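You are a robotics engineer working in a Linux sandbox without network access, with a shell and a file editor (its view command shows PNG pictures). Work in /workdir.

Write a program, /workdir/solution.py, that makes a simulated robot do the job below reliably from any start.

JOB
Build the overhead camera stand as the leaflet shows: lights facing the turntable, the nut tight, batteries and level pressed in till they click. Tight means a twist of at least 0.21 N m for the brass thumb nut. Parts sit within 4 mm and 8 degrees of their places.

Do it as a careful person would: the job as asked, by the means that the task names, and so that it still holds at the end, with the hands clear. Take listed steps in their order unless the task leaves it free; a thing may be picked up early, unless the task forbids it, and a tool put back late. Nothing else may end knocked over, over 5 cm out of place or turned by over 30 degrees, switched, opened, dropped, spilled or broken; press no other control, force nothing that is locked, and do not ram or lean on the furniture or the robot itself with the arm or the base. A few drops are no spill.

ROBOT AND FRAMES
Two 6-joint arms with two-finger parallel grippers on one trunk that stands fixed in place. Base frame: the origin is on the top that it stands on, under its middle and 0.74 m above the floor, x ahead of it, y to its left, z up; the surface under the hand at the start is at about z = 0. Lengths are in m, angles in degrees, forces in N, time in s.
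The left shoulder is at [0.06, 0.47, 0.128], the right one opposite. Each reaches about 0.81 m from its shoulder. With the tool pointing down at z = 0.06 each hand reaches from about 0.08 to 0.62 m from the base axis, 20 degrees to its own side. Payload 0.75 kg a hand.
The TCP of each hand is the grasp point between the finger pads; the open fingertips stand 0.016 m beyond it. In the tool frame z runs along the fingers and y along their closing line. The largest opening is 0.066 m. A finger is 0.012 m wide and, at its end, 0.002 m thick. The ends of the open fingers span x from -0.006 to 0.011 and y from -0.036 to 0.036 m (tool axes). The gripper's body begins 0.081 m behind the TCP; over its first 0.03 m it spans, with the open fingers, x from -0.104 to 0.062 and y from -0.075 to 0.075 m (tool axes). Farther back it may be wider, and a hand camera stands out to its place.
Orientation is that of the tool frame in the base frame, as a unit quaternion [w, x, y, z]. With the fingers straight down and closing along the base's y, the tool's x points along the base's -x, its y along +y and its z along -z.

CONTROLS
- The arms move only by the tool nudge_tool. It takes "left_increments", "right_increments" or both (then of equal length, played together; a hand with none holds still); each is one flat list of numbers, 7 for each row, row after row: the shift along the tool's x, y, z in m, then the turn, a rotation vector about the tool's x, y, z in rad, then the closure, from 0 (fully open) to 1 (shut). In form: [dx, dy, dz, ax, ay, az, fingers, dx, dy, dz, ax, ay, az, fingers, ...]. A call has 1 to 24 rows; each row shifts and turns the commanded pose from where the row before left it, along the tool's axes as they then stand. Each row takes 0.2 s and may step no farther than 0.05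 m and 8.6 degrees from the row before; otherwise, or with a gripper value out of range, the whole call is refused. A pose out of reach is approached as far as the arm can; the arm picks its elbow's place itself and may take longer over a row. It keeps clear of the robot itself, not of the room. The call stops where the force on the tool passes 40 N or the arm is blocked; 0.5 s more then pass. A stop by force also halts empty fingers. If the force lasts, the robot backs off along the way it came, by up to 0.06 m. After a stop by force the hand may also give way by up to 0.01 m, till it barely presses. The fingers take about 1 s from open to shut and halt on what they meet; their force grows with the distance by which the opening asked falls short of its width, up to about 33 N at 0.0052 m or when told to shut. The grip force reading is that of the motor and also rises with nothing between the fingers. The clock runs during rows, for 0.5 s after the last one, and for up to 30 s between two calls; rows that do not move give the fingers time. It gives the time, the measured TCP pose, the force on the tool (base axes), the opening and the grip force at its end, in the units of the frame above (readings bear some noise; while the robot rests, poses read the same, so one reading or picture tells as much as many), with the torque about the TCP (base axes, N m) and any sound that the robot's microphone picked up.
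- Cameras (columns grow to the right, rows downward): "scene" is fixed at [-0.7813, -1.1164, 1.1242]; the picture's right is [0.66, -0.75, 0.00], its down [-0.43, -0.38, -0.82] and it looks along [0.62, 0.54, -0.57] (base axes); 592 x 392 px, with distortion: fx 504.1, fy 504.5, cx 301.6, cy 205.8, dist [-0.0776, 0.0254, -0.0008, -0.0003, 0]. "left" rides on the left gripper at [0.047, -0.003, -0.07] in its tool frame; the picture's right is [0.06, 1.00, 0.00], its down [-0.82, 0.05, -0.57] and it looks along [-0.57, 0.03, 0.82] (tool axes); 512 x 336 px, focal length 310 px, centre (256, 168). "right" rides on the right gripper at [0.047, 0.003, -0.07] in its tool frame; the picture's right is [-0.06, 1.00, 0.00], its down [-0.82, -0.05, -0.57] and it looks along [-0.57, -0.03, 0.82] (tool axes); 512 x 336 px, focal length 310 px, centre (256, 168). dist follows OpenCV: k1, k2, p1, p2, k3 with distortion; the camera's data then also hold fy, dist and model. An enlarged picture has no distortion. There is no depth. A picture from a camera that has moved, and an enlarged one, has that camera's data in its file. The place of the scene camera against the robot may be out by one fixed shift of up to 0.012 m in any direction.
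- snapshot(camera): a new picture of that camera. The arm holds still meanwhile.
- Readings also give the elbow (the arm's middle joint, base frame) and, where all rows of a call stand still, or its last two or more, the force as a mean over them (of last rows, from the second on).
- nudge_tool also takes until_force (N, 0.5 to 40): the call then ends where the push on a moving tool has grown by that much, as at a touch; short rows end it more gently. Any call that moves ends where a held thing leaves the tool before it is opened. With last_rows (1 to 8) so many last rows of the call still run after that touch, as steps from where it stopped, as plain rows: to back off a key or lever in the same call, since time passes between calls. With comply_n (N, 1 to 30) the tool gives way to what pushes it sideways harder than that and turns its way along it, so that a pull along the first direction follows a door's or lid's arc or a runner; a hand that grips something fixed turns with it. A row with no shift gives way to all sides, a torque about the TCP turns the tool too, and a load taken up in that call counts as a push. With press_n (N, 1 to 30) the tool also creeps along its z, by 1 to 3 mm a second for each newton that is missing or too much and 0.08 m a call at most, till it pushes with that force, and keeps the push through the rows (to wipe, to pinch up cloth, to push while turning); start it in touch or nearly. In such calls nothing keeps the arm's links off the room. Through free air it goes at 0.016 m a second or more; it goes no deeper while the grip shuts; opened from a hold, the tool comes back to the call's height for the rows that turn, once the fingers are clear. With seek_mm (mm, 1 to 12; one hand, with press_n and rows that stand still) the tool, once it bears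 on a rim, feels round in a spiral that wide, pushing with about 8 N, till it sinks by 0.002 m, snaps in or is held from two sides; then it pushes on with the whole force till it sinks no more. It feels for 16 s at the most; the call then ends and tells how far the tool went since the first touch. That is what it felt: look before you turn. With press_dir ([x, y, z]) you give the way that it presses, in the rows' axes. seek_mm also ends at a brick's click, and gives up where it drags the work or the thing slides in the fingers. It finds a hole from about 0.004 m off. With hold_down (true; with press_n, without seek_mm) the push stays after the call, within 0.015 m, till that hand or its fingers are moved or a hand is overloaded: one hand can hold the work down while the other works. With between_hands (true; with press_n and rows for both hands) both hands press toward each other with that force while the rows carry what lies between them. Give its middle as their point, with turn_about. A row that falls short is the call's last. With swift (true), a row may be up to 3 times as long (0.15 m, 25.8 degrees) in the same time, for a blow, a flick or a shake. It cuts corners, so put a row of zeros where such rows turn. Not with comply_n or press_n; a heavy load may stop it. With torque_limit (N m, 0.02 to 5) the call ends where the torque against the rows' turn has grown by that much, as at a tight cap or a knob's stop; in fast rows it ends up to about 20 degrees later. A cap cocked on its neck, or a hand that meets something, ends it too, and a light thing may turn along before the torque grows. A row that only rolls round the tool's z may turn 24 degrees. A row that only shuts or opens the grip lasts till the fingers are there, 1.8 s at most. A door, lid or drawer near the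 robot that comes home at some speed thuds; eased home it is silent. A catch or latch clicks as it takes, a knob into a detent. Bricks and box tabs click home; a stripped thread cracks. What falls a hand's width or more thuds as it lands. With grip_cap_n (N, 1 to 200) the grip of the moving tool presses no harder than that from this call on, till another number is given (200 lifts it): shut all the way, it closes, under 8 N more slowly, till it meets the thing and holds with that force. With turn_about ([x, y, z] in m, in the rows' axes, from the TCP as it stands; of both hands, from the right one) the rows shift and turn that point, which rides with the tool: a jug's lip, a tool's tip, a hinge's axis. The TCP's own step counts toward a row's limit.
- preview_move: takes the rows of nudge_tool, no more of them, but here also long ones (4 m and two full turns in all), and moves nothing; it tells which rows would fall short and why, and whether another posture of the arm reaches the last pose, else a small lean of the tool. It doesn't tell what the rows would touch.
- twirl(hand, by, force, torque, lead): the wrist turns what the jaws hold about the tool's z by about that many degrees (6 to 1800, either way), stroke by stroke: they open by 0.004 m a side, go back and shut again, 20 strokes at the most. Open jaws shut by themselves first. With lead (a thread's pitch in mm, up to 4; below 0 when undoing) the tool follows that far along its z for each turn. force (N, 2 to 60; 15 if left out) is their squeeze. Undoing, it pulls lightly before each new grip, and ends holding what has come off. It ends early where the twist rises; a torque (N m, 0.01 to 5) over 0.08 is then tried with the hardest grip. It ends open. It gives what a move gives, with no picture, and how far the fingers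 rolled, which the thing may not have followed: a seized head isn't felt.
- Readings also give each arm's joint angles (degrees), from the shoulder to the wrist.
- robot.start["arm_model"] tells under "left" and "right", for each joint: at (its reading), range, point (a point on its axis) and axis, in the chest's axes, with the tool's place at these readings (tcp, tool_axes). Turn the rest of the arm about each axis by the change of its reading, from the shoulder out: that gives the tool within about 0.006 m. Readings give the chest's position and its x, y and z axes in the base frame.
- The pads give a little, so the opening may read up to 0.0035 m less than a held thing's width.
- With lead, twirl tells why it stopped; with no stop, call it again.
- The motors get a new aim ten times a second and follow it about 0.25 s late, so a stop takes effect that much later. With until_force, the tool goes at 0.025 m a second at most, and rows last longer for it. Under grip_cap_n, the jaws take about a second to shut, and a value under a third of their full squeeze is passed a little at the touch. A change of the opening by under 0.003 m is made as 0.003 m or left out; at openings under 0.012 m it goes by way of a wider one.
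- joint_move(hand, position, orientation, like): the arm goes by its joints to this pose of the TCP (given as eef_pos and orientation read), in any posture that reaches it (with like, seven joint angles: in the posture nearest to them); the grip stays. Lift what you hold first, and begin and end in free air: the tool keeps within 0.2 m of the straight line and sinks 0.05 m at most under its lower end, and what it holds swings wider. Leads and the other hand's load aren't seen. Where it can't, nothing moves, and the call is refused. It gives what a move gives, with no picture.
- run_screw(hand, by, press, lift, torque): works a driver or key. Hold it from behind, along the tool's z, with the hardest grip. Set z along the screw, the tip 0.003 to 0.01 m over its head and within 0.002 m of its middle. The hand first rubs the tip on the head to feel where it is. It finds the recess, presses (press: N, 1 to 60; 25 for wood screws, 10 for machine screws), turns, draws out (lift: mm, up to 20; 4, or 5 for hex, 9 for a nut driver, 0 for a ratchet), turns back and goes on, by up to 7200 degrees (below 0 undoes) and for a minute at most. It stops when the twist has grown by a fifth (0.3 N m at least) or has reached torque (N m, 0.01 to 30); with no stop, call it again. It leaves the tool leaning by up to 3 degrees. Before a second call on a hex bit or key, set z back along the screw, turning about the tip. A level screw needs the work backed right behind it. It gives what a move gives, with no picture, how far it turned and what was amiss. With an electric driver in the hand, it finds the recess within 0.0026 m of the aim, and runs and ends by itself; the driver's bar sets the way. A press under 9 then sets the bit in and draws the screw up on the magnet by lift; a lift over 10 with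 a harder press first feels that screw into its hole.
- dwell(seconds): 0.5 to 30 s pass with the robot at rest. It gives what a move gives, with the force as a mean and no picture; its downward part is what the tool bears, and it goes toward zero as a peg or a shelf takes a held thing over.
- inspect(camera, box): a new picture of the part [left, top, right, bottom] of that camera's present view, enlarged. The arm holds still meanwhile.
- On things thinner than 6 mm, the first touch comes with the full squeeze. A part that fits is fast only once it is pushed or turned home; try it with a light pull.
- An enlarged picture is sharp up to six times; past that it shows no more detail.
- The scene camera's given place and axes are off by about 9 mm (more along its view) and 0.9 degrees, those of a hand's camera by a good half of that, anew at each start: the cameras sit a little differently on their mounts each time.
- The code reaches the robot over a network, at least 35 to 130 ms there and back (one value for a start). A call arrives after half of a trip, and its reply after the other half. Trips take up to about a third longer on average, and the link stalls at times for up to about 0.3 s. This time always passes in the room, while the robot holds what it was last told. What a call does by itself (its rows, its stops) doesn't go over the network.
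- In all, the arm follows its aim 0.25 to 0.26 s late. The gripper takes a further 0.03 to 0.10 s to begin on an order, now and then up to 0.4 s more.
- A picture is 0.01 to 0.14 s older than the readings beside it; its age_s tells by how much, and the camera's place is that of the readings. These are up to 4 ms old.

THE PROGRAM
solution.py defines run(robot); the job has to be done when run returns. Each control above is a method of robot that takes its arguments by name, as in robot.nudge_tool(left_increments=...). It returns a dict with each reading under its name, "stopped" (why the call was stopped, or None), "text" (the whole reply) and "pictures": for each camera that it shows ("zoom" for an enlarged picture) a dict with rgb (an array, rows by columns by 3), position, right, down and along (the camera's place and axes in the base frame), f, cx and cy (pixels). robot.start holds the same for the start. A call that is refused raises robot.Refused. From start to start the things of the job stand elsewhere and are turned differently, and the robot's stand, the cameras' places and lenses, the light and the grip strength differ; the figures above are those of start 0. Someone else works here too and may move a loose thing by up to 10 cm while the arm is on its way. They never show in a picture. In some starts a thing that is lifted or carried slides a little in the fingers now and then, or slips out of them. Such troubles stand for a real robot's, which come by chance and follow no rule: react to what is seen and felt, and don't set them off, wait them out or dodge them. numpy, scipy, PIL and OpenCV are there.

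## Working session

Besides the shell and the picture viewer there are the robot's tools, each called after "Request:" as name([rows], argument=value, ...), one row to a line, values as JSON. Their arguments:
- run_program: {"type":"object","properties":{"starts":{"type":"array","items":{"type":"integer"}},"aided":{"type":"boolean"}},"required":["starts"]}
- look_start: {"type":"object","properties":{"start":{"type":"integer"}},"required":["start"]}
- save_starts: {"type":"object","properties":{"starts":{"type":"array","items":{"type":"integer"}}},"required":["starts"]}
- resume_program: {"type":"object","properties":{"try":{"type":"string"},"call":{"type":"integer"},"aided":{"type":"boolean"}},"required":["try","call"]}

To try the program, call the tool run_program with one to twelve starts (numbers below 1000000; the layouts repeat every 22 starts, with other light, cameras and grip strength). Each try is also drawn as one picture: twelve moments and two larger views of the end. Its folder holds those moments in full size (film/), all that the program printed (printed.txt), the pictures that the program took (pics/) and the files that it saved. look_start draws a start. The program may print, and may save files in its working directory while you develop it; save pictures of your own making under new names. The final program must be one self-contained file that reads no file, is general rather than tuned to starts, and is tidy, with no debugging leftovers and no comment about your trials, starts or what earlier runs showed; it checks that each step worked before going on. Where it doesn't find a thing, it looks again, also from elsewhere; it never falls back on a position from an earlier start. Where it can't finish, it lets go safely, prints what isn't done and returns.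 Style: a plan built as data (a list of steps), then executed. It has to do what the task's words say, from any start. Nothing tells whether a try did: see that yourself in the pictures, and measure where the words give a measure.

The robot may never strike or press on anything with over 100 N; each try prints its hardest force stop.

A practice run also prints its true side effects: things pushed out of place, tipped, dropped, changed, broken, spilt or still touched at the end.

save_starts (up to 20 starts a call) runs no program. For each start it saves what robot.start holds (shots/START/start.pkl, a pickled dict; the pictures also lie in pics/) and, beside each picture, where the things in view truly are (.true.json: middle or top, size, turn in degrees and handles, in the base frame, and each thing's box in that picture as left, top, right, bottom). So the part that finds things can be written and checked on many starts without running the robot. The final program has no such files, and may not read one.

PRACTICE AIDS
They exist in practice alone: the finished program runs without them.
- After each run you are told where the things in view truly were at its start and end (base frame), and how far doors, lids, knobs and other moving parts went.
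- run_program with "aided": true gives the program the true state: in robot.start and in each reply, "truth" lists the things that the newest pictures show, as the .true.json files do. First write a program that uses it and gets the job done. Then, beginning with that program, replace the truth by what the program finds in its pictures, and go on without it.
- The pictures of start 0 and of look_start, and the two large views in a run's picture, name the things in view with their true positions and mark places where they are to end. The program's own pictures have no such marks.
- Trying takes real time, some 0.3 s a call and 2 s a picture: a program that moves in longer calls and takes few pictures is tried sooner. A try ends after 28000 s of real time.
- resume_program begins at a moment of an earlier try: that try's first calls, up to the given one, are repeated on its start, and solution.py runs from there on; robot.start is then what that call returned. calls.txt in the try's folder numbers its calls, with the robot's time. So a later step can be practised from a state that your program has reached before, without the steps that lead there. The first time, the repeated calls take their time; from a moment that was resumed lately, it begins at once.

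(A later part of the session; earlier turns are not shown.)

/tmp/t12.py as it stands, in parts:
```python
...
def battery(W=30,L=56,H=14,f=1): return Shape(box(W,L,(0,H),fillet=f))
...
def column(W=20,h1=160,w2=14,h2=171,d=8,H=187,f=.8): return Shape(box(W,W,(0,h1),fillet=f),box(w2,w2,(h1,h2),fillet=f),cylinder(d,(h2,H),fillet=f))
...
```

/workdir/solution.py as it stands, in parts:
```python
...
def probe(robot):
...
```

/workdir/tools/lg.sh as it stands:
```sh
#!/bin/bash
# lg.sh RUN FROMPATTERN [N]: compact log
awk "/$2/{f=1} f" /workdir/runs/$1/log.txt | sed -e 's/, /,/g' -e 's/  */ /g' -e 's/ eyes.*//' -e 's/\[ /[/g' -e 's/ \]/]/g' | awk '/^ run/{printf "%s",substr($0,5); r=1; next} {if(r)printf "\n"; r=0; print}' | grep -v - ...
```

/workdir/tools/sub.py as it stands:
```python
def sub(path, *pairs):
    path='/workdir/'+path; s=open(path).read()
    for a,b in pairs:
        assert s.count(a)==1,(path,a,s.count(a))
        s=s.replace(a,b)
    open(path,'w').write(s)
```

Request:
run_program(starts=[0,2,8,1,4,6,7,9,11], aided=true)

```text
start 0: the program ran to its end; ended at 843 s after 438 calls; force stops 0; side effects: none; picture: runs/028_start0/film.png
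truly, at the start (base frame, m): stand base middle [0.309, -0.063, 0.031], turned -88.0 degrees; turntable middle [0.075, -0.29, 0.014], turned 117.0 degrees; camera column middle [0.255, 0.37, 0.1], turned -93.0 degrees; camera arm middle [0.369, 0.149, 0.009], turned 93.0 degrees; small camera middle [0.487, -0.317, 0.025], turned 124.0 degrees; light post middle [0.2, 0.373, 0.046], turned -93.0 degrees; panel light middle [0.41, 0.428, 0.025], turned -120.0 degrees; daylight diffuser middle [0.278, -0.425, 0.038], turned -66.0 degrees; light post middle [0.309, 0.367, 0.046], turned -93.0 degrees; panel light middle [0.316, 0.243, 0.025], turned -170.0 degrees; daylight diffuser middle [0.318, -0.407, 0.038], turned -66.0 degrees; white bounce card middle [0.358, -0.388, 0.049], turned -66.0 degrees; black bounce card middle [0.398, -0.37, 0.049], turned -66.0 degrees; brass thumb nut middle [0.461, 0.026, 0.008], turned 109.0 degrees; light battery middle [0.041, 0.144, 0.007], turned 117.0 degrees; post block middle [0.255, 0.37, 0.015], turned -3.0 degrees
truly, at the end (base frame, m): stand base middle [0.309, -0.063, 0.031], turned -88.0 degrees; turntable middle [0.075, -0.29, 0.014], turned 117.0 degrees; camera column middle [0.254, 0.369, 0.1], turned -93.0 degrees; camera arm middle [0.369, 0.149, 0.009], turned 93.0 degrees; small camera middle [0.487, -0.317, 0.025], turned 124.0 degrees; light post middle [0.276, 0.061, 0.051], turned -178.0 degrees; panel light middle [0.276, 0.071, 0.1], turned 2.0 degrees; daylight diffuser middle [0.28, -0.423, 0.038], turned -66.0 degrees; light post middle [0.309, 0.366, 0.046], turned -93.0 degrees; panel light middle [0.316, 0.243, 0.025], turned -170.0 degrees; daylight diffuser middle [0.277, 0.051, 0.115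], turned -178.0 degrees; white bounce card middle [0.361, 0.013, 0.053], turned -53.0 degrees; brass thumb nut middle [0.461, 0.026, 0.008], turned 109.0 degrees; bubble level middle [0.391, -0.266, 0.008], turned -7.0 degrees; light battery middle [0.275, 0.089, 0.113], turned -177.0 degrees; light battery middle [0.041, 0.144, 0.007], turned 117.0 degrees
The camera stand is built.

start 2: the program ran to its end; ended at 871 s after 424 calls; force stops 0; side effects: none; picture: runs/028_start2/film.png
truly, at the start (base frame, m): stand base middle [0.272, -0.015, 0.031], turned -92.0 degrees; turntable middle [0.276, -0.27, 0.014], turned 178.0 degrees; camera column middle [0.361, 0.435, 0.1], turned -95.0 degrees; camera arm middle [0.298, 0.195, 0.009], turned -90.0 degrees; small camera middle [0.422, -0.426, 0.025], turned 78.0 degrees; light post middle [0.307, 0.44, 0.046], turned -95.0 degrees; panel light middle [0.29, 0.322, 0.025], turned 179.0 degrees; daylight diffuser middle [0.224, -0.391, 0.038], turned -87.0 degrees; light post middle [0.416, 0.43, 0.046], turned -95.0 degrees; panel light middle [0.147, 0.246, 0.025], turned -56.0 degrees; daylight diffuser middle [0.268, -0.388, 0.038], turned -87.0 degrees; white bounce card middle [0.312, -0.386, 0.049], turned -87.0 degrees; black bounce card middle [0.355, -0.384, 0.049], turned -87.0 degrees; brass thumb nut middle [0.266, -0.497, 0.008], turned -137.0 degrees; bubble level middle [0.37, -0.255, 0.008], turned -17.0 degrees; light battery middle [0.39, 0.306, 0.007], turned 79.0 degrees
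truly, at the end (base frame, m): stand base middle [0.272, -0.015, 0.031], turned -92.0 degrees; turntable middle [0.276, -0.27, 0.014], turned 178.0 degrees; camera column middle [0.361, 0.435, 0.1], turned -95.0 degrees; camera arm middle [0.298, 0.195, 0.009], turned -90.0 degrees; small camera middle [0.422, -0.426, 0.025], turned 78.0 degrees; panel light middle [0.248, 0.121, 0.1], turned -2.0 degrees; daylight diffuser middle [0.228, -0.391, 0.038], turned -87.0 degrees; light post middle [0.416, 0.43, 0.046], turned -95.0 degrees; panel light middle [0.147, 0.246, 0.025], turned -56.0 degrees; daylight diffuser middle [0.248, 0.101, 0.115], turned -2.0 degrees; white bounce card middle [0.327, 0.057, 0.054], turned 123.0 degrees; black bounce card middle [0.322, -0.088, 0.054], turned -127.0 degrees; brass thumb nut middle [0.266, -0.497, 0.008], turned -137.0 degrees; bubble level middle [0.37, -0.255, 0.008], turned -17.0 degrees; light battery middle [0.249, 0.14, 0.113], turned -1.0 degrees; light battery middle [0.551, 0.216, 0.007], turned 116.0 degrees
Trouble: the panel light is not where it was
The camera stand is built.

start 8: the program ran to its end; ended at 876 s after 469 calls; force stops 0; side effects: none; picture: runs/028_start8/film.png
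truly, at the start (base frame, m): stand base middle [0.301, 0.082, 0.031], turned -90.0 degrees; turntable middle [0.184, -0.179, 0.014], turned -121.0 degrees; camera column middle [0.325, 0.53, 0.1], turned -80.0 degrees; camera arm middle [0.173, 0.291, 0.009], turned -90.0 degrees; small camera middle [0.451, -0.115, 0.025], turned -108.0 degrees; light post middle [0.271, 0.521, 0.046], turned -80.0 degrees; panel light middle [0.469, 0.254, 0.025], turned 177.0 degrees; daylight diffuser middle [0.332, -0.354, 0.038], turned -69.0 degrees; light post middle [0.38, 0.54, 0.046], turned -80.0 degrees; panel light middle [0.353, 0.392, 0.025], turned 145.0 degrees; daylight diffuser middle [0.374, -0.339, 0.038], turned -69.0 degrees; white bounce card middle [0.415, -0.323, 0.049], turned -69.0 degrees; black bounce card middle [0.456, -0.307, 0.049], turned -69.0 degrees; brass thumb nut middle [0.163, 0.184, 0.008], turned 129.0 degrees; bubble level middle [0.443, 0.016, 0.008], turned -21.0 degrees; light battery middle [0.51, 0.403, 0.007], turned -124.0 degrees
truly, at the end (base frame, m): stand base middle [0.301, 0.082, 0.031], turned -90.0 degrees; turntable middle [0.184, -0.179, 0.014], turned -121.0 degrees; camera column middle [0.325, 0.53, 0.1], turned -80.0 degrees; camera arm middle [0.173, 0.291, 0.009], turned -90.0 degrees; small camera middle [0.451, -0.115, 0.025], turned -108.0 degrees; light post middle [0.271, 0.521, 0.046], turned -80.0 degrees; panel light middle [0.469, 0.254, 0.025], turned 177.0 degrees; daylight diffuser middle [0.33, -0.355, 0.038], turned -70.0 degrees; light post middle [0.274, 0.208, 0.051], turned -90.0 degrees; panel light middle [0.274, 0.217, 0.1], turned 0.0 degrees; daylight diffuser middle [0.274, 0.198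, 0.115], turned -180.0 degrees; white bounce card middle [0.356, 0.157, 0.053], turned -55.0 degrees; black bounce card middle [0.357, 0.008, 0.053], turned 55.0 degrees; brass thumb nut middle [0.163, 0.184, 0.008], turned 129.0 degrees; bubble level middle [0.443, 0.016, 0.008], turned -21.0 degrees; light battery middle [0.274, 0.236, 0.113], turned -180.0 degrees
Trouble: the left battery didn't stay in its seat
The camera stand is built.

start 1: the program ran to its end; ended at 1120 s after 658 calls; force stops 0; side effects: none; picture: runs/028_start1/film.png
truly, at the start (base frame, m): stand base middle [0.249, -0.118, 0.031], turned -158.0 degrees; turntable middle [0.4, -0.369, 0.014], turned 47.0 degrees; camera column middle [0.352, 0.288, 0.1], turned -88.0 degrees; camera arm middle [0.131, 0.128, 0.009], turned 157.0 degrees; small camera middle [0.474, -0.198, 0.025], turned -92.0 degrees; light post middle [0.297, 0.287, 0.046], turned -88.0 degrees; panel light middle [0.183, 0.306, 0.025], turned -79.0 degrees; daylight diffuser middle [0.29, -0.54, 0.038], turned -87.0 degrees; light post middle [0.407, 0.29, 0.046], turned -88.0 degrees; panel light middle [0.385, 0.157, 0.025], turned -109.0 degrees; daylight diffuser middle [0.334, -0.538, 0.038], turned -87.0 degrees; white bounce card middle [0.378, -0.536, 0.049], turned -87.0 degrees; black bounce card middle [0.422, -0.533, 0.049], turned -87.0 degrees; brass thumb nut middle [0.464, -0.106, 0.008], turned 79.0 degrees; bubble level middle [0.295, -0.38, 0.008], turned -109.0 degrees; light battery middle [0.254, 0.189, 0.007], turned 164.0 degrees
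truly, at the end (base frame, m): stand base middle [0.249, -0.118, 0.031], turned -158.0 degrees; turntable middle [0.4, -0.369, 0.014], turned 47.0 degrees; camera column middle [0.278, -0.188, 0.105], turned -68.0 degrees; camera arm middle [0.257, -0.134, 0.179], turned -159.0 degrees; small camera middle [0.24, -0.089, 0.185], turned -159.0 degrees; light post middle [0.296, 0.287, 0.046], turned -88.0 degrees; panel light middle [0.183, 0.306, 0.025], turned -79.0 degrees; daylight diffuser middle [0.29, -0.54, 0.038], turned -87.0 degrees; light post middle [0.406, 0.29, 0.046], turned -88.0 degrees; panel light middle [0.385, 0.157, 0.025], turned -109.0 degrees; daylight diffuser middle [0.334, -0.538, 0.038], turned -87.0 degrees; white bounce card middle [0.378, -0.536, 0.049], turned -87.0 degrees; black bounce card middle [0.422, -0.533, 0.049], turned -87.0 degrees; brass thumb nut middle [0.278, -0.187, 0.192], turned 121.0 degrees; bubble level middle [0.26, -0.14, 0.191], turned 127.0 degrees; light battery middle [0.254, 0.189, 0.007], turned 164.0 degrees
Trouble: the arm didn't stay in its seat
The camera stand is built.

start 4: the program ran to its end; ended at 3864 s after 2038 calls; force stops 0; side effects: none; picture: runs/028_start4/film.png
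truly, at the start (base frame, m): stand base middle [0.318, 0.18, 0.031], turned -90.0 degrees; turntable middle [0.196, -0.046, 0.014], turned -177.0 degrees; camera column middle [0.225, 0.619, 0.1], turned -91.0 degrees; camera arm middle [0.306, 0.412, 0.009], turned -99.0 degrees; small camera middle [0.477, 0.078, 0.025], turned -170.0 degrees; light post middle [0.17, 0.62, 0.046], turned -91.0 degrees; panel light middle [0.403, 0.601, 0.025], turned -22.0 degrees; daylight diffuser middle [0.265, -0.231, 0.038], turned -79.0 degrees; light post middle [0.28, 0.618, 0.046], turned -91.0 degrees; panel light middle [0.417, 0.505, 0.025], turned 166.0 degrees; daylight diffuser middle [0.309, -0.223, 0.038], turned -79.0 degrees; white bounce card middle [0.352, -0.214, 0.049], turned -79.0 degrees; black bounce card middle [0.395, -0.206, 0.049], turned -79.0 degrees; brass thumb nut middle [0.537, -0.078, 0.008], turned -84.0 degrees; bubble level middle [0.5, -0.199, 0.008], turned -41.0 degrees; light battery middle [0.211, 0.514, 0.007], turned -177.0 degrees
truly, at the end (base frame, m): stand base middle [0.318, 0.18, 0.031], turned -90.0 degrees; turntable middle [0.196, -0.046, 0.014], turned -177.0 degrees; camera column middle [0.394, 0.179, 0.105], turned -180.0 degrees; camera arm middle [0.336, 0.176, 0.179], turned -89.0 degrees; small camera middle [0.287, 0.175, 0.185], turned 91.0 degrees; light post middle [0.17, 0.62, 0.046], turned -91.0 degrees; panel light middle [0.403, 0.601, 0.025], turned -22.0 degrees; daylight diffuser middle [0.265, -0.231, 0.038], turned -79.0 degrees; light post middle [0.28, 0.618, 0.046], turned -91.0 degrees; panel light middle [0.417, 0.505, 0.025], turned 166.0 degrees; daylight diffuser middle [0.309, -0.223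, 0.038], turned -79.0 degrees; white bounce card middle [0.352, -0.214, 0.049], turned -79.0 degrees; black bounce card middle [0.395, -0.206, 0.049], turned -79.0 degrees; brass thumb nut middle [0.392, 0.177, 0.192], turned -107.0 degrees; bubble level middle [0.168, 0.175, 0.008], turned 163.0 degrees; light battery middle [0.211, 0.514, 0.007], turned -177.0 degrees
Trouble: the bubble level doesn't go in
Trouble: the bubble level doesn't go in
Trouble: the bubble level doesn't go in
Trouble: the bubble level doesn't go in
Trouble: the bubble level doesn't go in
Trouble: the bubble level doesn't go in
Trouble: the bubble level doesn't go in
Trouble: the bubble level doesn't go in
Trouble: the bubble level doesn't go in
Trouble: the bubble level doesn't go in
Trouble: the bubble level doesn't go in
Trouble: the bubble level doesn't go in
Trouble: the bubble level doesn't go in
Giving up: too many troubles, the last: the bubble level doesn't go in
Not done: level

start 6: the program ran to its end; ended at 1196 s after 724 calls; force stops 0; side effects: none; picture: runs/028_start6/film.png
truly, at the start (base frame, m): stand base middle [0.312, -0.019, 0.031], turned -90.0 degrees; turntable middle [0.134, -0.255, 0.014], turned 105.0 degrees; camera column middle [0.261, 0.434, 0.1], turned -101.0 degrees; camera arm middle [0.091, 0.234, 0.009], turned 154.0 degrees; small camera middle [0.469, -0.005, 0.025], turned -158.0 degrees; light post middle [0.207, 0.445, 0.046], turned -101.0 degrees; panel light middle [0.229, 0.254, 0.025], turned -39.0 degrees; daylight diffuser middle [0.303, -0.427, 0.038], turned -78.0 degrees; light post middle [0.315, 0.423, 0.046], turned -101.0 degrees; panel light middle [0.47, 0.321, 0.025], turned -150.0 degrees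; daylight diffuser middle [0.346, -0.418, 0.038], turned -78.0 degrees; white bounce card middle [0.389, -0.409, 0.049], turned -78.0 degrees; black bounce card middle [0.433, -0.399, 0.049], turned -78.0 degrees; brass thumb nut middle [0.169, -0.068, 0.008], turned 126.0 degrees; light battery middle [0.43, 0.211, 0.007], turned -10.0 degrees; light battery middle [0.34, 0.333, 0.007], turned -20.0 degrees
truly, at the end (base frame, m): stand base middle [0.312, -0.019, 0.031], turned -90.0 degrees; turntable middle [0.134, -0.255, 0.014], turned 105.0 degrees; camera column middle [0.388, -0.02, 0.105], turned -90.0 degrees; camera arm middle [0.33, -0.021, 0.179], turned -91.0 degrees; small camera middle [0.281, -0.019, 0.185], turned 89.0 degrees; light post middle [0.207, 0.445, 0.046], turned -101.0 degrees; panel light middle [0.229, 0.254, 0.025], turned -39.0 degrees; light post middle [0.315, 0.423, 0.046], turned -101.0 degrees; panel light middle [0.47, 0.321, 0.025], turned -150.0 degrees; brass thumb nut middle [0.386, -0.021, 0.192], turned -144.0 degrees; bubble level middle [0.337, -0.021, 0.191], turned -173.0 degrees; light battery middle [0.43, 0.211, 0.007], turned -10.0 degrees; light battery middle [0.34, 0.333, 0.007], turned -20.0 degrees; post block middle [0.261, 0.434, 0.015], turned -11.0 degrees; card block middle [0.368, -0.413, 0.014], turned -78.0 degrees
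The camera stand is built.

start 7: the program ran to its end; ended at 1353 s after 847 calls; force stops 0; side effects: none; picture: runs/028_start7/film.png
truly, at the start (base frame, m): stand base middle [0.339, 0.047, 0.031], turned -77.0 degrees; turntable middle [0.271, -0.226, 0.014], turned -86.0 degrees; camera column middle [0.257, 0.477, 0.1], turned -93.0 degrees; camera arm middle [0.214, 0.299, 0.009], turned -89.0 degrees; small camera middle [0.408, -0.22, 0.025], turned -19.0 degrees; light post middle [0.202, 0.48, 0.046], turned -93.0 degrees; panel light middle [0.332, 0.587, 0.025], turned -94.0 degrees; daylight diffuser middle [0.21, -0.376, 0.038], turned -78.0 degrees; light post middle [0.312, 0.474, 0.046], turned -93.0 degrees; panel light middle [0.457, 0.298, 0.025], turned -109.0 degrees; daylight diffuser middle [0.253, -0.367, 0.038], turned -78.0 degrees; white bounce card middle [0.296, -0.358, 0.049], turned -78.0 degrees; black bounce card middle [0.339, -0.348, 0.049], turned -78.0 degrees; brass thumb nut middle [0.1, -0.272, 0.008], turned 157.0 degrees; bubble level middle [0.405, -0.301, 0.008], turned -1.0 degrees; light battery middle [0.516, 0.448, 0.007], turned -168.0 degrees
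truly, at the end (base frame, m): stand base middle [0.339, 0.047, 0.031], turned -77.0 degrees; turntable middle [0.271, -0.226, 0.014], turned -86.0 degrees; camera column middle [0.413, 0.064, 0.105], turned 103.0 degrees; camera arm middle [0.357, 0.05, 0.179], turned -77.0 degrees; small camera middle [0.31, 0.039, 0.185], turned -77.0 degrees; light post middle [0.202, 0.48, 0.046], turned -93.0 degrees; panel light middle [0.332, 0.587, 0.025], turned -94.0 degrees; daylight diffuser middle [0.21, -0.376, 0.038], turned -78.0 degrees; light post middle [0.312, 0.474, 0.046], turned -93.0 degrees; panel light middle [0.457, 0.298, 0.025], turned -109.0 degrees; daylight diffuser middle [0.253, -0.367, 0.038], turned -78.0 degrees; white bounce card middle [0.296, -0.358, 0.049], turned -78.0 degrees; black bounce card middle [0.339, -0.348, 0.049], turned -78.0 degrees; brass thumb nut middle [0.412, 0.063, 0.192], turned -106.0 degrees; bubble level middle [0.363, 0.052, 0.192], turned -75.0 degrees; light battery middle [0.516, 0.448, 0.007], turned -168.0 degrees
Trouble: the column didn't stay in its seat
Trouble: the column didn't stay in its seat
Trouble: the left arm was stopped (stopped in row 6 (left hand): the force on the tool changed by as much as was asked; the commanded pose now lies on the row's line, as far along as the tool got)
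The camera stand is built.

start 9: the program ran to its end; ended at 1341 s after 780 calls; force stops 0; side effects: none; picture: runs/028_start9/film.png
truly, at the start (base frame, m): stand base middle [0.303, -0.025, 0.031], turned -84.0 degrees; turntable middle [0.175, -0.295, 0.014], turned -73.0 degrees; camera column middle [0.337, 0.416, 0.1], turned -98.0 degrees; camera arm middle [0.339, 0.229, 0.009], turned -91.0 degrees; small camera middle [0.462, -0.143, 0.025], turned -82.0 degrees; light post middle [0.283, 0.424, 0.046], turned -98.0 degrees; panel light middle [0.537, 0.253, 0.025], turned -109.0 degrees; daylight diffuser middle [0.198, -0.434, 0.038], turned -91.0 degrees; light post middle [0.391, 0.408, 0.046], turned -98.0 degrees; panel light middle [0.508, 0.361, 0.025], turned 99.0 degrees; daylight diffuser middle [0.242, -0.434, 0.038], turned -91.0 degrees; white bounce card middle [0.286, -0.435, 0.049], turned -91.0 degrees; black bounce card middle [0.33, -0.435, 0.049], turned -91.0 degrees; brass thumb nut middle [0.121, -0.061, 0.008], turned -50.0 degrees; bubble level middle [0.415, -0.39, 0.008], turned -54.0 degrees; light battery middle [0.148, 0.315, 0.007], turned -71.0 degrees
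truly, at the end (base frame, m): stand base middle [0.303, -0.025, 0.031], turned -84.0 degrees; turntable middle [0.175, -0.295, 0.014], turned -73.0 degrees; camera column middle [0.379, -0.016, 0.105], turned -84.0 degrees; camera arm middle [0.321, -0.022, 0.177], turned -84.0 degrees; small camera middle [0.272, -0.027, 0.181], turned -84.0 degrees; light post middle [0.282, 0.424, 0.046], turned -98.0 degrees; panel light middle [0.537, 0.253, 0.025], turned -109.0 degrees; daylight diffuser middle [0.198, -0.434, 0.038], turned -91.0 degrees; light post middle [0.391, 0.408, 0.046], turned -98.0 degrees; panel light middle [0.508, 0.361, 0.025], turned 99.0 degrees; daylight diffuser middle [0.242, -0.434, 0.038], turned -91.0 degrees; white bounce card middle [0.286, -0.435, 0.049], turned -91.0 degrees; black bounce card middle [0.33, -0.435, 0.049], turned -91.0 degrees; brass thumb nut middle [0.377, -0.016, 0.192], turned -18.0 degrees; bubble level middle [0.327, -0.021, 0.19], turned 124.0 degrees; light battery middle [0.148, 0.315, 0.007], turned -71.0 degrees
Trouble: the column didn't stay in its seat
Trouble: the right arm was stopped (stopped in row 11 (right hand): the force on the tool changed by as much as was asked; the commanded pose now lies on the row's line, as far along as the tool got)
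Trouble: the camera arm is not where it was
The camera stand is built.

start 11: the program ran to its end; ended at 79 s after 511 calls; force stops 0; side effects: none; picture: runs/028_start11/film.png
truly, at the start (base frame, m): stand base middle [0.267, 0.03, 0.031], turned -90.0 degrees; turntable middle [0.245, -0.23, 0.014], turned -97.0 degrees; camera column middle [0.291, 0.384, 0.1], turned -84.0 degrees; camera arm middle [0.089, 0.269, 0.009], turned 2.0 degrees; small camera middle [0.418, -0.253, 0.025], turned -176.0 degrees; light post middle [0.236, 0.379, 0.046], turned -84.0 degrees; panel light middle [0.171, 0.293, 0.025], turned -85.0 degrees; daylight diffuser middle [0.272, -0.424, 0.038], turned -59.0 degrees; light post middle [0.346, 0.39, 0.046], turned -84.0 degrees; panel light middle [0.422, 0.268, 0.025], turned 146.0 degrees; daylight diffuser middle [0.31, -0.402, 0.038], turned -59.0 degrees; white bounce card middle [0.348, -0.38, 0.049], turned -59.0 degrees; black bounce card middle [0.386, -0.357, 0.049], turned -59.0 degrees; brass thumb nut middle [0.037, -0.306, 0.008], turned -180.0 degrees; bubble level middle [0.092, -0.23, 0.008], turned -6.0 degrees; light battery middle [0.277, 0.248, 0.007], turned -76.0 degrees
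truly, at the end (base frame, m): stand base middle [0.267, 0.03, 0.031], turned -90.0 degrees; turntable middle [0.245, -0.23, 0.014], turned -97.0 degrees; camera arm middle [0.089, 0.269, 0.009], turned 2.0 degrees; small camera middle [0.418, -0.253, 0.025], turned -176.0 degrees; light post middle [0.236, 0.379, 0.046], turned -84.0 degrees; panel light middle [0.171, 0.293, 0.025], turned -85.0 degrees; daylight diffuser middle [0.272, -0.424, 0.038], turned -59.0 degrees; light post middle [0.346, 0.39, 0.046], turned -84.0 degrees; panel light middle [0.422, 0.268, 0.025], turned 146.0 degrees; daylight diffuser middle [0.31, -0.402, 0.038], turned -59.0 degrees; white bounce card middle [0.348, -0.38, 0.049], turned -59.0 degrees; black bounce card middle [0.386, -0.357, 0.049], turned -59.0 degrees; brass thumb nut middle [0.037, -0.306, 0.008], turned -180.0 degrees; bubble level middle [0.092, -0.23, 0.008], turned -6.0 degrees; light battery middle [0.277, 0.248, 0.007], turned -76.0 degrees; light battery middle [0.414, 0.048, 0.007], turned 63.0 degrees
```

```bash
cd /workdir
for k in 0 2 8 1 4 6 7 9; do echo == $k; grep -E "^(  BUILT|  TROUBLE|END|   pressed|   !)" runs/028_start$k/log.txt | sed -e 's/  */ /g' -e 's/true.*tilt/tilt/' -e 's/ nudge_tool None.*heard/ heard/' -e 's/< work carry_out//' | cut -c1-130 | head -14; grep "^  TRUE" runs/028_start$k/log.txt | tail -1; done
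```

```text
== 0
 BUILT white card [ 0.2 -0.7 -0. -6. -0.1 0. ] tilt 6 yaw -53.0
 BUILT black card [-0.8 0.3 -0.4 1.7 0.2 0.7] tilt 1 yaw 58.0
 BUILT left post [-0. 0.2 0.8 0. 0.5 -1.2] tilt 0 yaw -178.0
 BUILT left light [ 0.2 -0.2 0.2 -0.8 0.4 -2. ] tilt 0 yaw 0.0
 BUILT left diffuser [-0.6 -0.2 0.9 0.4 0.2 -1.1] tilt 0 yaw 180.0
 ! 382 heard: snap
 pressed True
 pressed False
 BUILT left battery [ 0.4 0. -0.4 0.3 -0.8 0.4] tilt 174 yaw -177.0
END real 1276 cpu 167
  TRUE wcard -2,2,-0/6 bcard -1,0,0/1 lpost -0,-1,0/2 lligh -4,-1,0/6 ldiff -6,-1,3/6 lbatt -5,-1,-2/174
== 2
 BUILT white card [-1. 0.2 -0.3 -1.4 -0. 0.1] tilt 1 yaw 123.0
 BUILT black card [-0.3 -0.1 -0.6 0.5 0.1 0.4] tilt 0 yaw -127.0
 BUILT left post [ 0.7 0.3 -0.7 -0.1 -0.6 -0.8] tilt 0 yaw 178.0
 TROUBLE the panel light is not where it was  put_in bring take confirm
 BUILT left light [-0.3 -0.1 0.2 -0.2 0.1 0.3] tilt 0 yaw 0.0
 BUILT left diffuser [-0.9 -0.1 1.1 0.8 -0.2 0.1] tilt 0 yaw 0.0
 ! 393 heard: snap
 pressed True
 BUILT left battery [-0.7 1.6 -0.7 4.1 1.1 -0.2] tilt 8 yaw -1.0
END real 1284 cpu 170
  TRUE wcard -2,-0,0/1 bcard -1,0,0/0 lligh -4,-1,0/6 ldiff -6,-1,3/6 lbatt -6,-1,-2/8
== 8
 BUILT white card [-0.9 -0.4 -0.2 0.2 -0.1 0.1] tilt 0 yaw -55.0
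 BUILT black card [-0.4 -0.1 -0.4 -3.2 0.1 0.3] tilt 3 yaw 55.0
 BUILT left post [-0.2 0.7 0.5 0.5 0.6 1.9] tilt 0 yaw -90.0
 BUILT left light [ 0.2 -0.1 0.6 -0.7 0.1 1. ] tilt 0 yaw 3.0
 BUILT left diffuser [-0.5 0.6 1.3 0.1 -0.3 0.2] tilt 0 yaw -177.0
 pressed False
 TROUBLE the left battery didn't stay in its seat 
 ! 440 heard: snap
 pressed True
 BUILT left battery [-0.1 0.6 0.1 1.3 0.2 0.5] tilt 174 yaw -180.0
END real 1317 cpu 166
  TRUE wcard -3,2,-0/6 bcard 2,4,-0/6 lpost -1,1,0/2 lligh -4,1,0/6 ldiff -7,1,3/6 lbatt -6,1,-2/174
== 1
 BUILT column [-0.1 -0.1 -1.7 -0.2 -0.1 0.1] tilt 0 yaw -68.0
 TROUBLE the arm didn't stay in its seat 
 BUILT arm [-0.4 0.7 0.2 -4.2 -0.4 -0.5] tilt 5 yaw -158.0
 BUILT nut [ 0.2 -0.1 -0.3 0.4 -0. 0. ] tilt 0 yaw 119.0
 BUILT camera [-0.2 -0.3 0.2 0.2 -0.2 0.5] tilt 1 yaw -159.0
 ! 638 heard: snap
 pressed True
 BUILT level [-0.1 -0.1 0.2 -0.2 0.2 0. ] tilt 1 yaw 127.0
END real 1698 cpu 191
  TRUE colu -1,-2,0/1 arm -1,-3,-2/1 nut -1,-3,-0/1 came -3,-3,-2/1 leve -2,-3,-2/1
== 4
 BUILT column [-0.1 0. -1.5 0. -0. 0.1] tilt 0 yaw 180.0
 BUILT arm [-0.4 -0.2 0. -3.6 0. -1.8] tilt 5 yaw -90.0
 BUILT nut [-0.5 0.3 0.7 -0.3 -1.5 -0. ] tilt 0 yaw -110.0
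 BUILT camera [ 0.3 0.2 0.3 0.2 -0.2 -0.4] tilt 1 yaw 89.0
 TROUBLE the bubble level doesn't go in  put_in enter
 TROUBLE the bubble level doesn't go in  put_in enter
 TROUBLE the bubble level doesn't go in  put_in enter
 TROUBLE the bubble level doesn't go in  put_in enter
 TROUBLE the bubble level doesn't go in  put_in enter
 TROUBLE the bubble level doesn't go in  put_in enter
 TROUBLE the bubble level doesn't go in  put_in enter
 TROUBLE the bubble level doesn't go in  put_in enter
 TROUBLE the bubble level doesn't go in  put_in enter
 TROUBLE the bubble level doesn't go in  put_in enter
  TRUE colu -0,-0,0/1 arm -1,-2,-2/1 nut -0,-2,-0/1 came -1,-2,-2/1
== 6
 BUILT column [ 0.7 0.2 -1. 0.3 -0.6 0.5] tilt 0 yaw -90.0
 BUILT arm [ 0. -0.1 0.3 -3.8 -0.9 0.8] tilt 5 yaw -90.0
 BUILT nut [-0.2 -0. -0.8 0.1 -0.1 0. ] tilt 1 yaw -144.0
 BUILT camera [ 0.8 0.4 -0. -0.1 0.1 0.2] tilt 1 yaw 89.0
 ! 704 heard: snap
 pressed True
 BUILT level [-0.1 0.1 0.3 0.5 0.6 -0. ] tilt 1 yaw -173.0
END real 1747 cpu 168
  TRUE colu 1,-2,0/1 arm 2,-2,-2/1 nut 2,-4,-0/1 came 0,-4,-2/1 leve 2,-2,-2/1
== 7
 TROUBLE the column didn't stay in its seat 
 TROUBLE the column didn't stay in its seat 
 ! 175 nudge_tool stopped in row 6 (left hand): the force on the tool changed by as much as was asked; the commanded pose now lies
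 TROUBLE the left arm was stopped (stopped in row 6 (left hand): the force on the tool changed by as much as was asked; the comman
 BUILT column [ 0. 0. -0.7 0.1 0. -0.1] tilt 0 yaw 103.0
 BUILT arm [-0.3 -0. -0. -3.7 0.1 -2.1] tilt 5 yaw -77.0
 BUILT nut [-0.1 0.2 0.9 -0.1 -0.3 -0. ] tilt 0 yaw -108.0
 BUILT camera [ 0.4 -0.2 0. -0.3 -0.1 0.5] tilt 1 yaw -77.0
 pressed False
 pressed False
 BUILT level [-0.2 -0.2 1.5 -0.3 -0.3 -0. ] tilt 1 yaw -75.0
END real 1924 cpu 191
  TRUE colu 0,-2,0/1 arm 1,-2,-2/1 nut 1,-3,-0/1 came 1,-3,-2/1 leve 1,-3,-0/1
== 9
 TROUBLE the column didn't stay in its seat 
 BUILT column [-0.5 0.6 -1.1 0.3 0.3 -0.9] tilt 0 yaw -84.0
 ! 214 nudge_tool stopped in row 11 (right hand): the force on the tool changed by as much as was asked; the commanded pose now li
 TROUBLE the right arm was stopped (stopped in row 11 (right hand): the force on the tool changed by as much as was asked; the com
 TROUBLE the camera arm is not where it was  put_in bring take confirm
 BUILT arm [ 0.2 -0.2 0.6 -5.3 0.2 -1.3] tilt 6 yaw -84.0
 BUILT nut [-0.3 -0.4 0.3 -0.7 1.7 0. ] tilt 1 yaw -18.0
 BUILT camera [-0.1 0.6 0.3 0.4 -0.1 -0.3] tilt 3 yaw -84.0
 pressed False
 pressed False
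 BUILT level [ 0.1 -0.1 1.5 -0.6 -0.2 -0. ] tilt 3 yaw 124.0
END real 1973 cpu 213
  TRUE colu -1,-1,0/1 arm -1,-2,-4/3 nut -1,-3,-0/1 came -1,-4,-6/3 leve -1,-3,-2/3
```

```bash
cd /workdir && for k in 1 6 9; do echo == $k; tools/lg.sh 028_start$k "## nut" 400 200 | grep -E "^ (stroke|BUILT nut)" | awk 'NR<=2{print} {a[NR]=$0} END{print "... n=" NR; for(i=NR-3;i<=NR;i++) print a[i]}'; done; tools/lg.sh 028_start4 "## level" 42 200
```

```text
== 1
 stroke right 300 tilt 1 z 191.2 -> 300 peak 0.00 gap 26.4 0.12 0.05 0.10 0.10 0.11 0.06 0.08 0.12 0.09 0.07 0.09 0.10 0.05 0.07 0.10 0.06 0.13 0.08 0.08 0.08 0.09 0.09 0.13 0.08 0.10
 stroke right 300 tilt 1 z 190.9 -> 300 peak 0.06 gap 26.4 0.09 0.10 0.09 0.09 0.07 0.07 0.10 0.09 0.10 0.10 0.08 0.11 0.07 0.07 0.08 0.08 0.12 0.14 0.10 0.11 0.11 0.08 0.14 0.12 0.07
... n=9
 stroke right 300 tilt 0 z 187.6 -> 300 peak 0.05 gap 26.4 0.14 0.04 0.08 0.09 0.12 0.03 0.10 0.09 0.10 0.09 0.09 0.06 0.08 0.12 0.13 0.12 0.11 0.09 0.07 0.09 0.10 0.10 0.12 0.11 0.14
 stroke right 300 tilt 1 z 186.4 -> 300 peak 0.08 gap 26.4 0.11 0.10 0.07 0.07 0.10 0.09 0.13 0.14 0.10 0.11 0.10 0.08 0.11 0.09 0.10 0.12 0.09 0.12 0.12 0.13 0.09 0.11 0.09 0.14 0.17
 stroke right 300 tilt 1 z 185.5 -> 78 peak 0.34 gap 26.4 0.06 0.12 0.08 0.09 0.10 0.35 0.34 0.43
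 BUILT nut [0.2 -0.1 -0.3 0.4 -0. 0.] true [-1. -1.7 -0.4] tilt 0 yaw 119.0
== 6
 stroke right 120 tilt 25 z 191.0 -> 120 peak 0.00 gap 26.2 0.06 0.09 0.14 0.08 0.08 0.06 0.06 0.06 0.10 0.09
 stroke right 120 tilt 24 z 191.0 -> 120 peak 0.06 gap 26.2 0.10 0.11 0.08 0.11 0.08 0.09 0.12 0.07 0.08 0.11
... n=20
 stroke right 120 tilt 24 z 184.7 -> 120 peak 0.04 gap 26.2 0.10 0.12 0.12 0.10 0.10 0.10 0.09 0.10 0.10 0.14
 stroke right 120 tilt 24 z 184.7 -> 120 peak 0.06 gap 26.2 0.15 0.13 0.11 0.09 0.05 0.06 0.08 0.10 0.11 0.12
 stroke right 120 tilt 23 z 183.7 -> 57 peak 0.34 gap 26.2 0.08 0.06 0.12 0.33 0.27 0.38 0.42
 BUILT nut [-0.2 -0. -0.8 0.1 -0.1 0.] true [4.9 -2.6 0.5] tilt 1 yaw -144.0
== 9
 stroke right 120 tilt 32 z 192.4 -> 120 peak 0.00 gap 26.3 0.13 0.14 0.11 0.13 0.07 0.08 0.11 0.11 0.10 0.15
 stroke right 120 tilt 33 z 192.4 -> 120 peak 0.04 gap 26.3 0.13 0.13 0.11 0.13 0.10 0.10 0.10 0.07 0.11 0.09
... n=17
 stroke right 120 tilt 33 z 187.7 -> 120 peak 0.21 gap 26.3 0.15 0.11 0.10 0.08 0.05 0.09 0.11 0.09 0.15 0.33
 stroke right 120 tilt 32 z 186.6 -> 120 peak 0.27 gap 26.3 0.15 0.11 0.12 0.12 0.07 0.06 0.07 0.14 0.15 0.39
 stroke right 120 tilt 33 z 186.3 -> 120 peak 0.32 gap 26.3 0.14 0.13 0.09 0.12 0.11 0.05 0.12 0.13 0.15 0.44
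 BUILT nut [-0.3 -0.4 0.3 -0.7 1.7 0.] true [1.8 -4.3 -1.8] tilt 1 yaw -18.0
## level real 1333 cpu 140 mem 230
 take bubble level right to table tilt 0 pad [0. 0. 12.] call 544
 see 34 0.5s level 0.85/559 d[-0.5,0.0,-0.1,-0.1,-0.2,0.0]
 [-0.9 0.8 -0.] [-1.2 1.2 0.7] [-0.6 1. 1.1] [0.3 -0.6 -0.4]
 see 35 0.4s level 0.88/352 d[-0.2,-0.0,0.0,-0.1,0.0,-0.0]
 [-0.1 1. -0.2]
 took gap 16.299999999999997
 see 36 1.0s level 0.90/373 d[-0.8,-0.3,2.0,-0.2,0.7,-0.0] turntable 0.81/443 d[-1.4,0.0,-0.3,0.0,0.3,0.0] base 0.64/359 d[0.4,-0.8,0.1,-0.0,-0.0,0.1]
 [0.5 0.7 -0.8]
 [-0.2 0.3 0.3]
 see 37 0.7s level 0.86/580 d[-0.5,0.1,-0.1,0.0,0.1,-0.0] turntable 1.00/184 d[1.2,-1.1,0.0,0.0,0.0,0.0] base 0.47/187 d[-0.6,0.2,-0.1,0.0,0.0,-0.2]
 take bubble level left to seat tilt 15 pad [-0. -0. 12.] call 571
 see 38 0.6s level 0.90/585 d[0.7,2.7,-0.1,-0.2,-0.0,0.0] base 0.75/323 d[-0.6,-0.0,0.0,0.0,-0.0,0.0]
 [1.8 1. -0.5] [-0.3 -0.1 0.]
 see 39 0.8s level 0.89/286 d[-1.1,-0.7,-0.1,-0.0,0.1,0.0] turntable 0.99/146 d[1.3,2.4,0.0,0.0,-0.0,-0.0] base 0.68/574 d[0.7,-0.7,0.0,0.0,-0.0,-0.2]
 [-0.1 0.8 -0.8]
 took gap 16.299999999999997
 [0.1 0.6 0.6]
 see 40 5.8s level 0.78/644 d[0.4,2.1,2.6,-1.1,1.2,-0.0] arm 0.86/2962 d[-0.4,0.1,0.2,0.1,-0.0,1.5] base 0.91/1013 d[-0.2,1.0,-0.1,-0.0,0.0,0.1] column 0.79/694 d[0.2,0.4,-0.0,0.1,-0.0,-1.2] nut 0.62/
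 look call 596 off [3.2 2. 14.2 -0.8 0.7 -0.] F [-0.7,0.1,1.0] gap 16.3
 [0.1 1.2 -0.5] [-0.7 0.2 -0.1] [-0.5 -1.2 0.6] [-0.2 1.3 1.2] [-1.2 0.1 -0.1]
 see 41 6.1s level 0.73/665 d[-0.1,0.0,-0.5,0.9,-0.5,-0.0] arm 0.85/2778 d[0.0,0.0,-0.0,-0.0,-0.1,-0.2] base 0.92/1035 d[0.1,-0.2,0.0,0.0,0.0,0.0] column 0.80/728 d[0.1,-0.0,-0.1,-0.0,-0.0,0.2] nut 0.
 look call 610 off [0.3 1.2 9.3 1. -0.5 -0.] F [0.3,-1.3,1.7] gap 16.3
 [0.6 -1.1 -0.] [-0.2 0.6 -0.2]
 [-0.3 -1.8 3.6]
 wiggle call 617 off [-2.1 -0.2 2.8 -0.1 0.7 -0.] F [0.2,0.1,3.0] gap 16.3
 see 42 6.5s level 0.76/478 d[0.4,0.5,0.3,1.1,-0.8,0.0] arm 0.81/2762 d[-0.3,-0.0,-0.2,-0.3,-0.3,-1.0] base 0.92/942 d[0.3,0.0,-0.0,0.0,0.0,-0.0] column 0.81/601 d[-0.2,-0.6,0.6,-0.3,0.2,1.1] nut 0.64
 look call 621 off [-0. -0.2 2.8 1. 0.2 -0.2] F [-1.0,0.1,2.5] gap 16.3
 [-0.7 -1.5 0.3] [0.4 0.2 -0.2]
 see 43 6.2s level 0.71/656 d[-0.3,-0.4,0.2,-1.7,0.8,-0.0] arm 0.81/2852 d[-0.2,-0.1,-1.0,0.1,-0.2,-0.1] base 0.91/893 d[0.1,0.0,-0.0,-0.0,0.0,-0.0] column 0.85/603 d[0.4,0.4,0.7,0.1,-0.6,0.1] nut 0.6
 look call 630 off [-0.6 -0.4 12. -1.7 0.4 -0.3] F [1.3,-0.2,1.5] gap 16.3
 [0.1 0.9 0.5] [1. 0.1 -0.6] [-0.3 0.1 1.]
 [0.8 -0.9 4.1]
 wiggle call 639 off [-2.7 -0.1 3. -0.6 0.5 -0.1] F [1.2,-1.5,4.8] gap 16.3
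 see 44 6.4s level 0.75/468 d[0.3,0.5,-0.0,1.5,-0.8,0.0] arm 0.81/2716 d[0.0,-0.0,-0.1,-0.0,-0.3,-0.1] base 0.92/935 d[-0.1,0.0,0.0,-0.0,-0.0,0.0] column 0.82/647 d[-0.2,-0.1,-0.2,-0.1,0.5,0.2] nut 0.
 look call 643 off [-0.4 0.2 2.8 0.8 0.4 -0.3] F [0.8,-2.2,4.4] gap 16.3
 [-0.5 -0.4 -0.4]
 see 45 10.8s level 0.71/659 d[-0.3,-0.4,0.0,-1.2,0.6,-0.0] arm 0.80/2830 d[-0.0,0.0,0.1,-0.1,0.2,0.2] base 0.92/900 d[0.1,-0.0,-0.0,-0.0,0.0,-0.0] column 0.83/599 d[0.1,0.0,0.2,0.0,-0.4,-0.3] nut 0.6
 look call 650 off [-0.9 -0.1 10.7 -1.2 -0.1 -0.3] F [0.1,1.4,0.9] gap 16.3
 [-0.7 -0. -2.2] [-0. -0.3 2.5] [0. -0.1 0.3]
 [0.9 -1. 3.9]
 wiggle call 659 off [-2. -0.4 3.1 -0.1 0. -0.2] F [1.5,-2.5,4.3] gap 16.3
```

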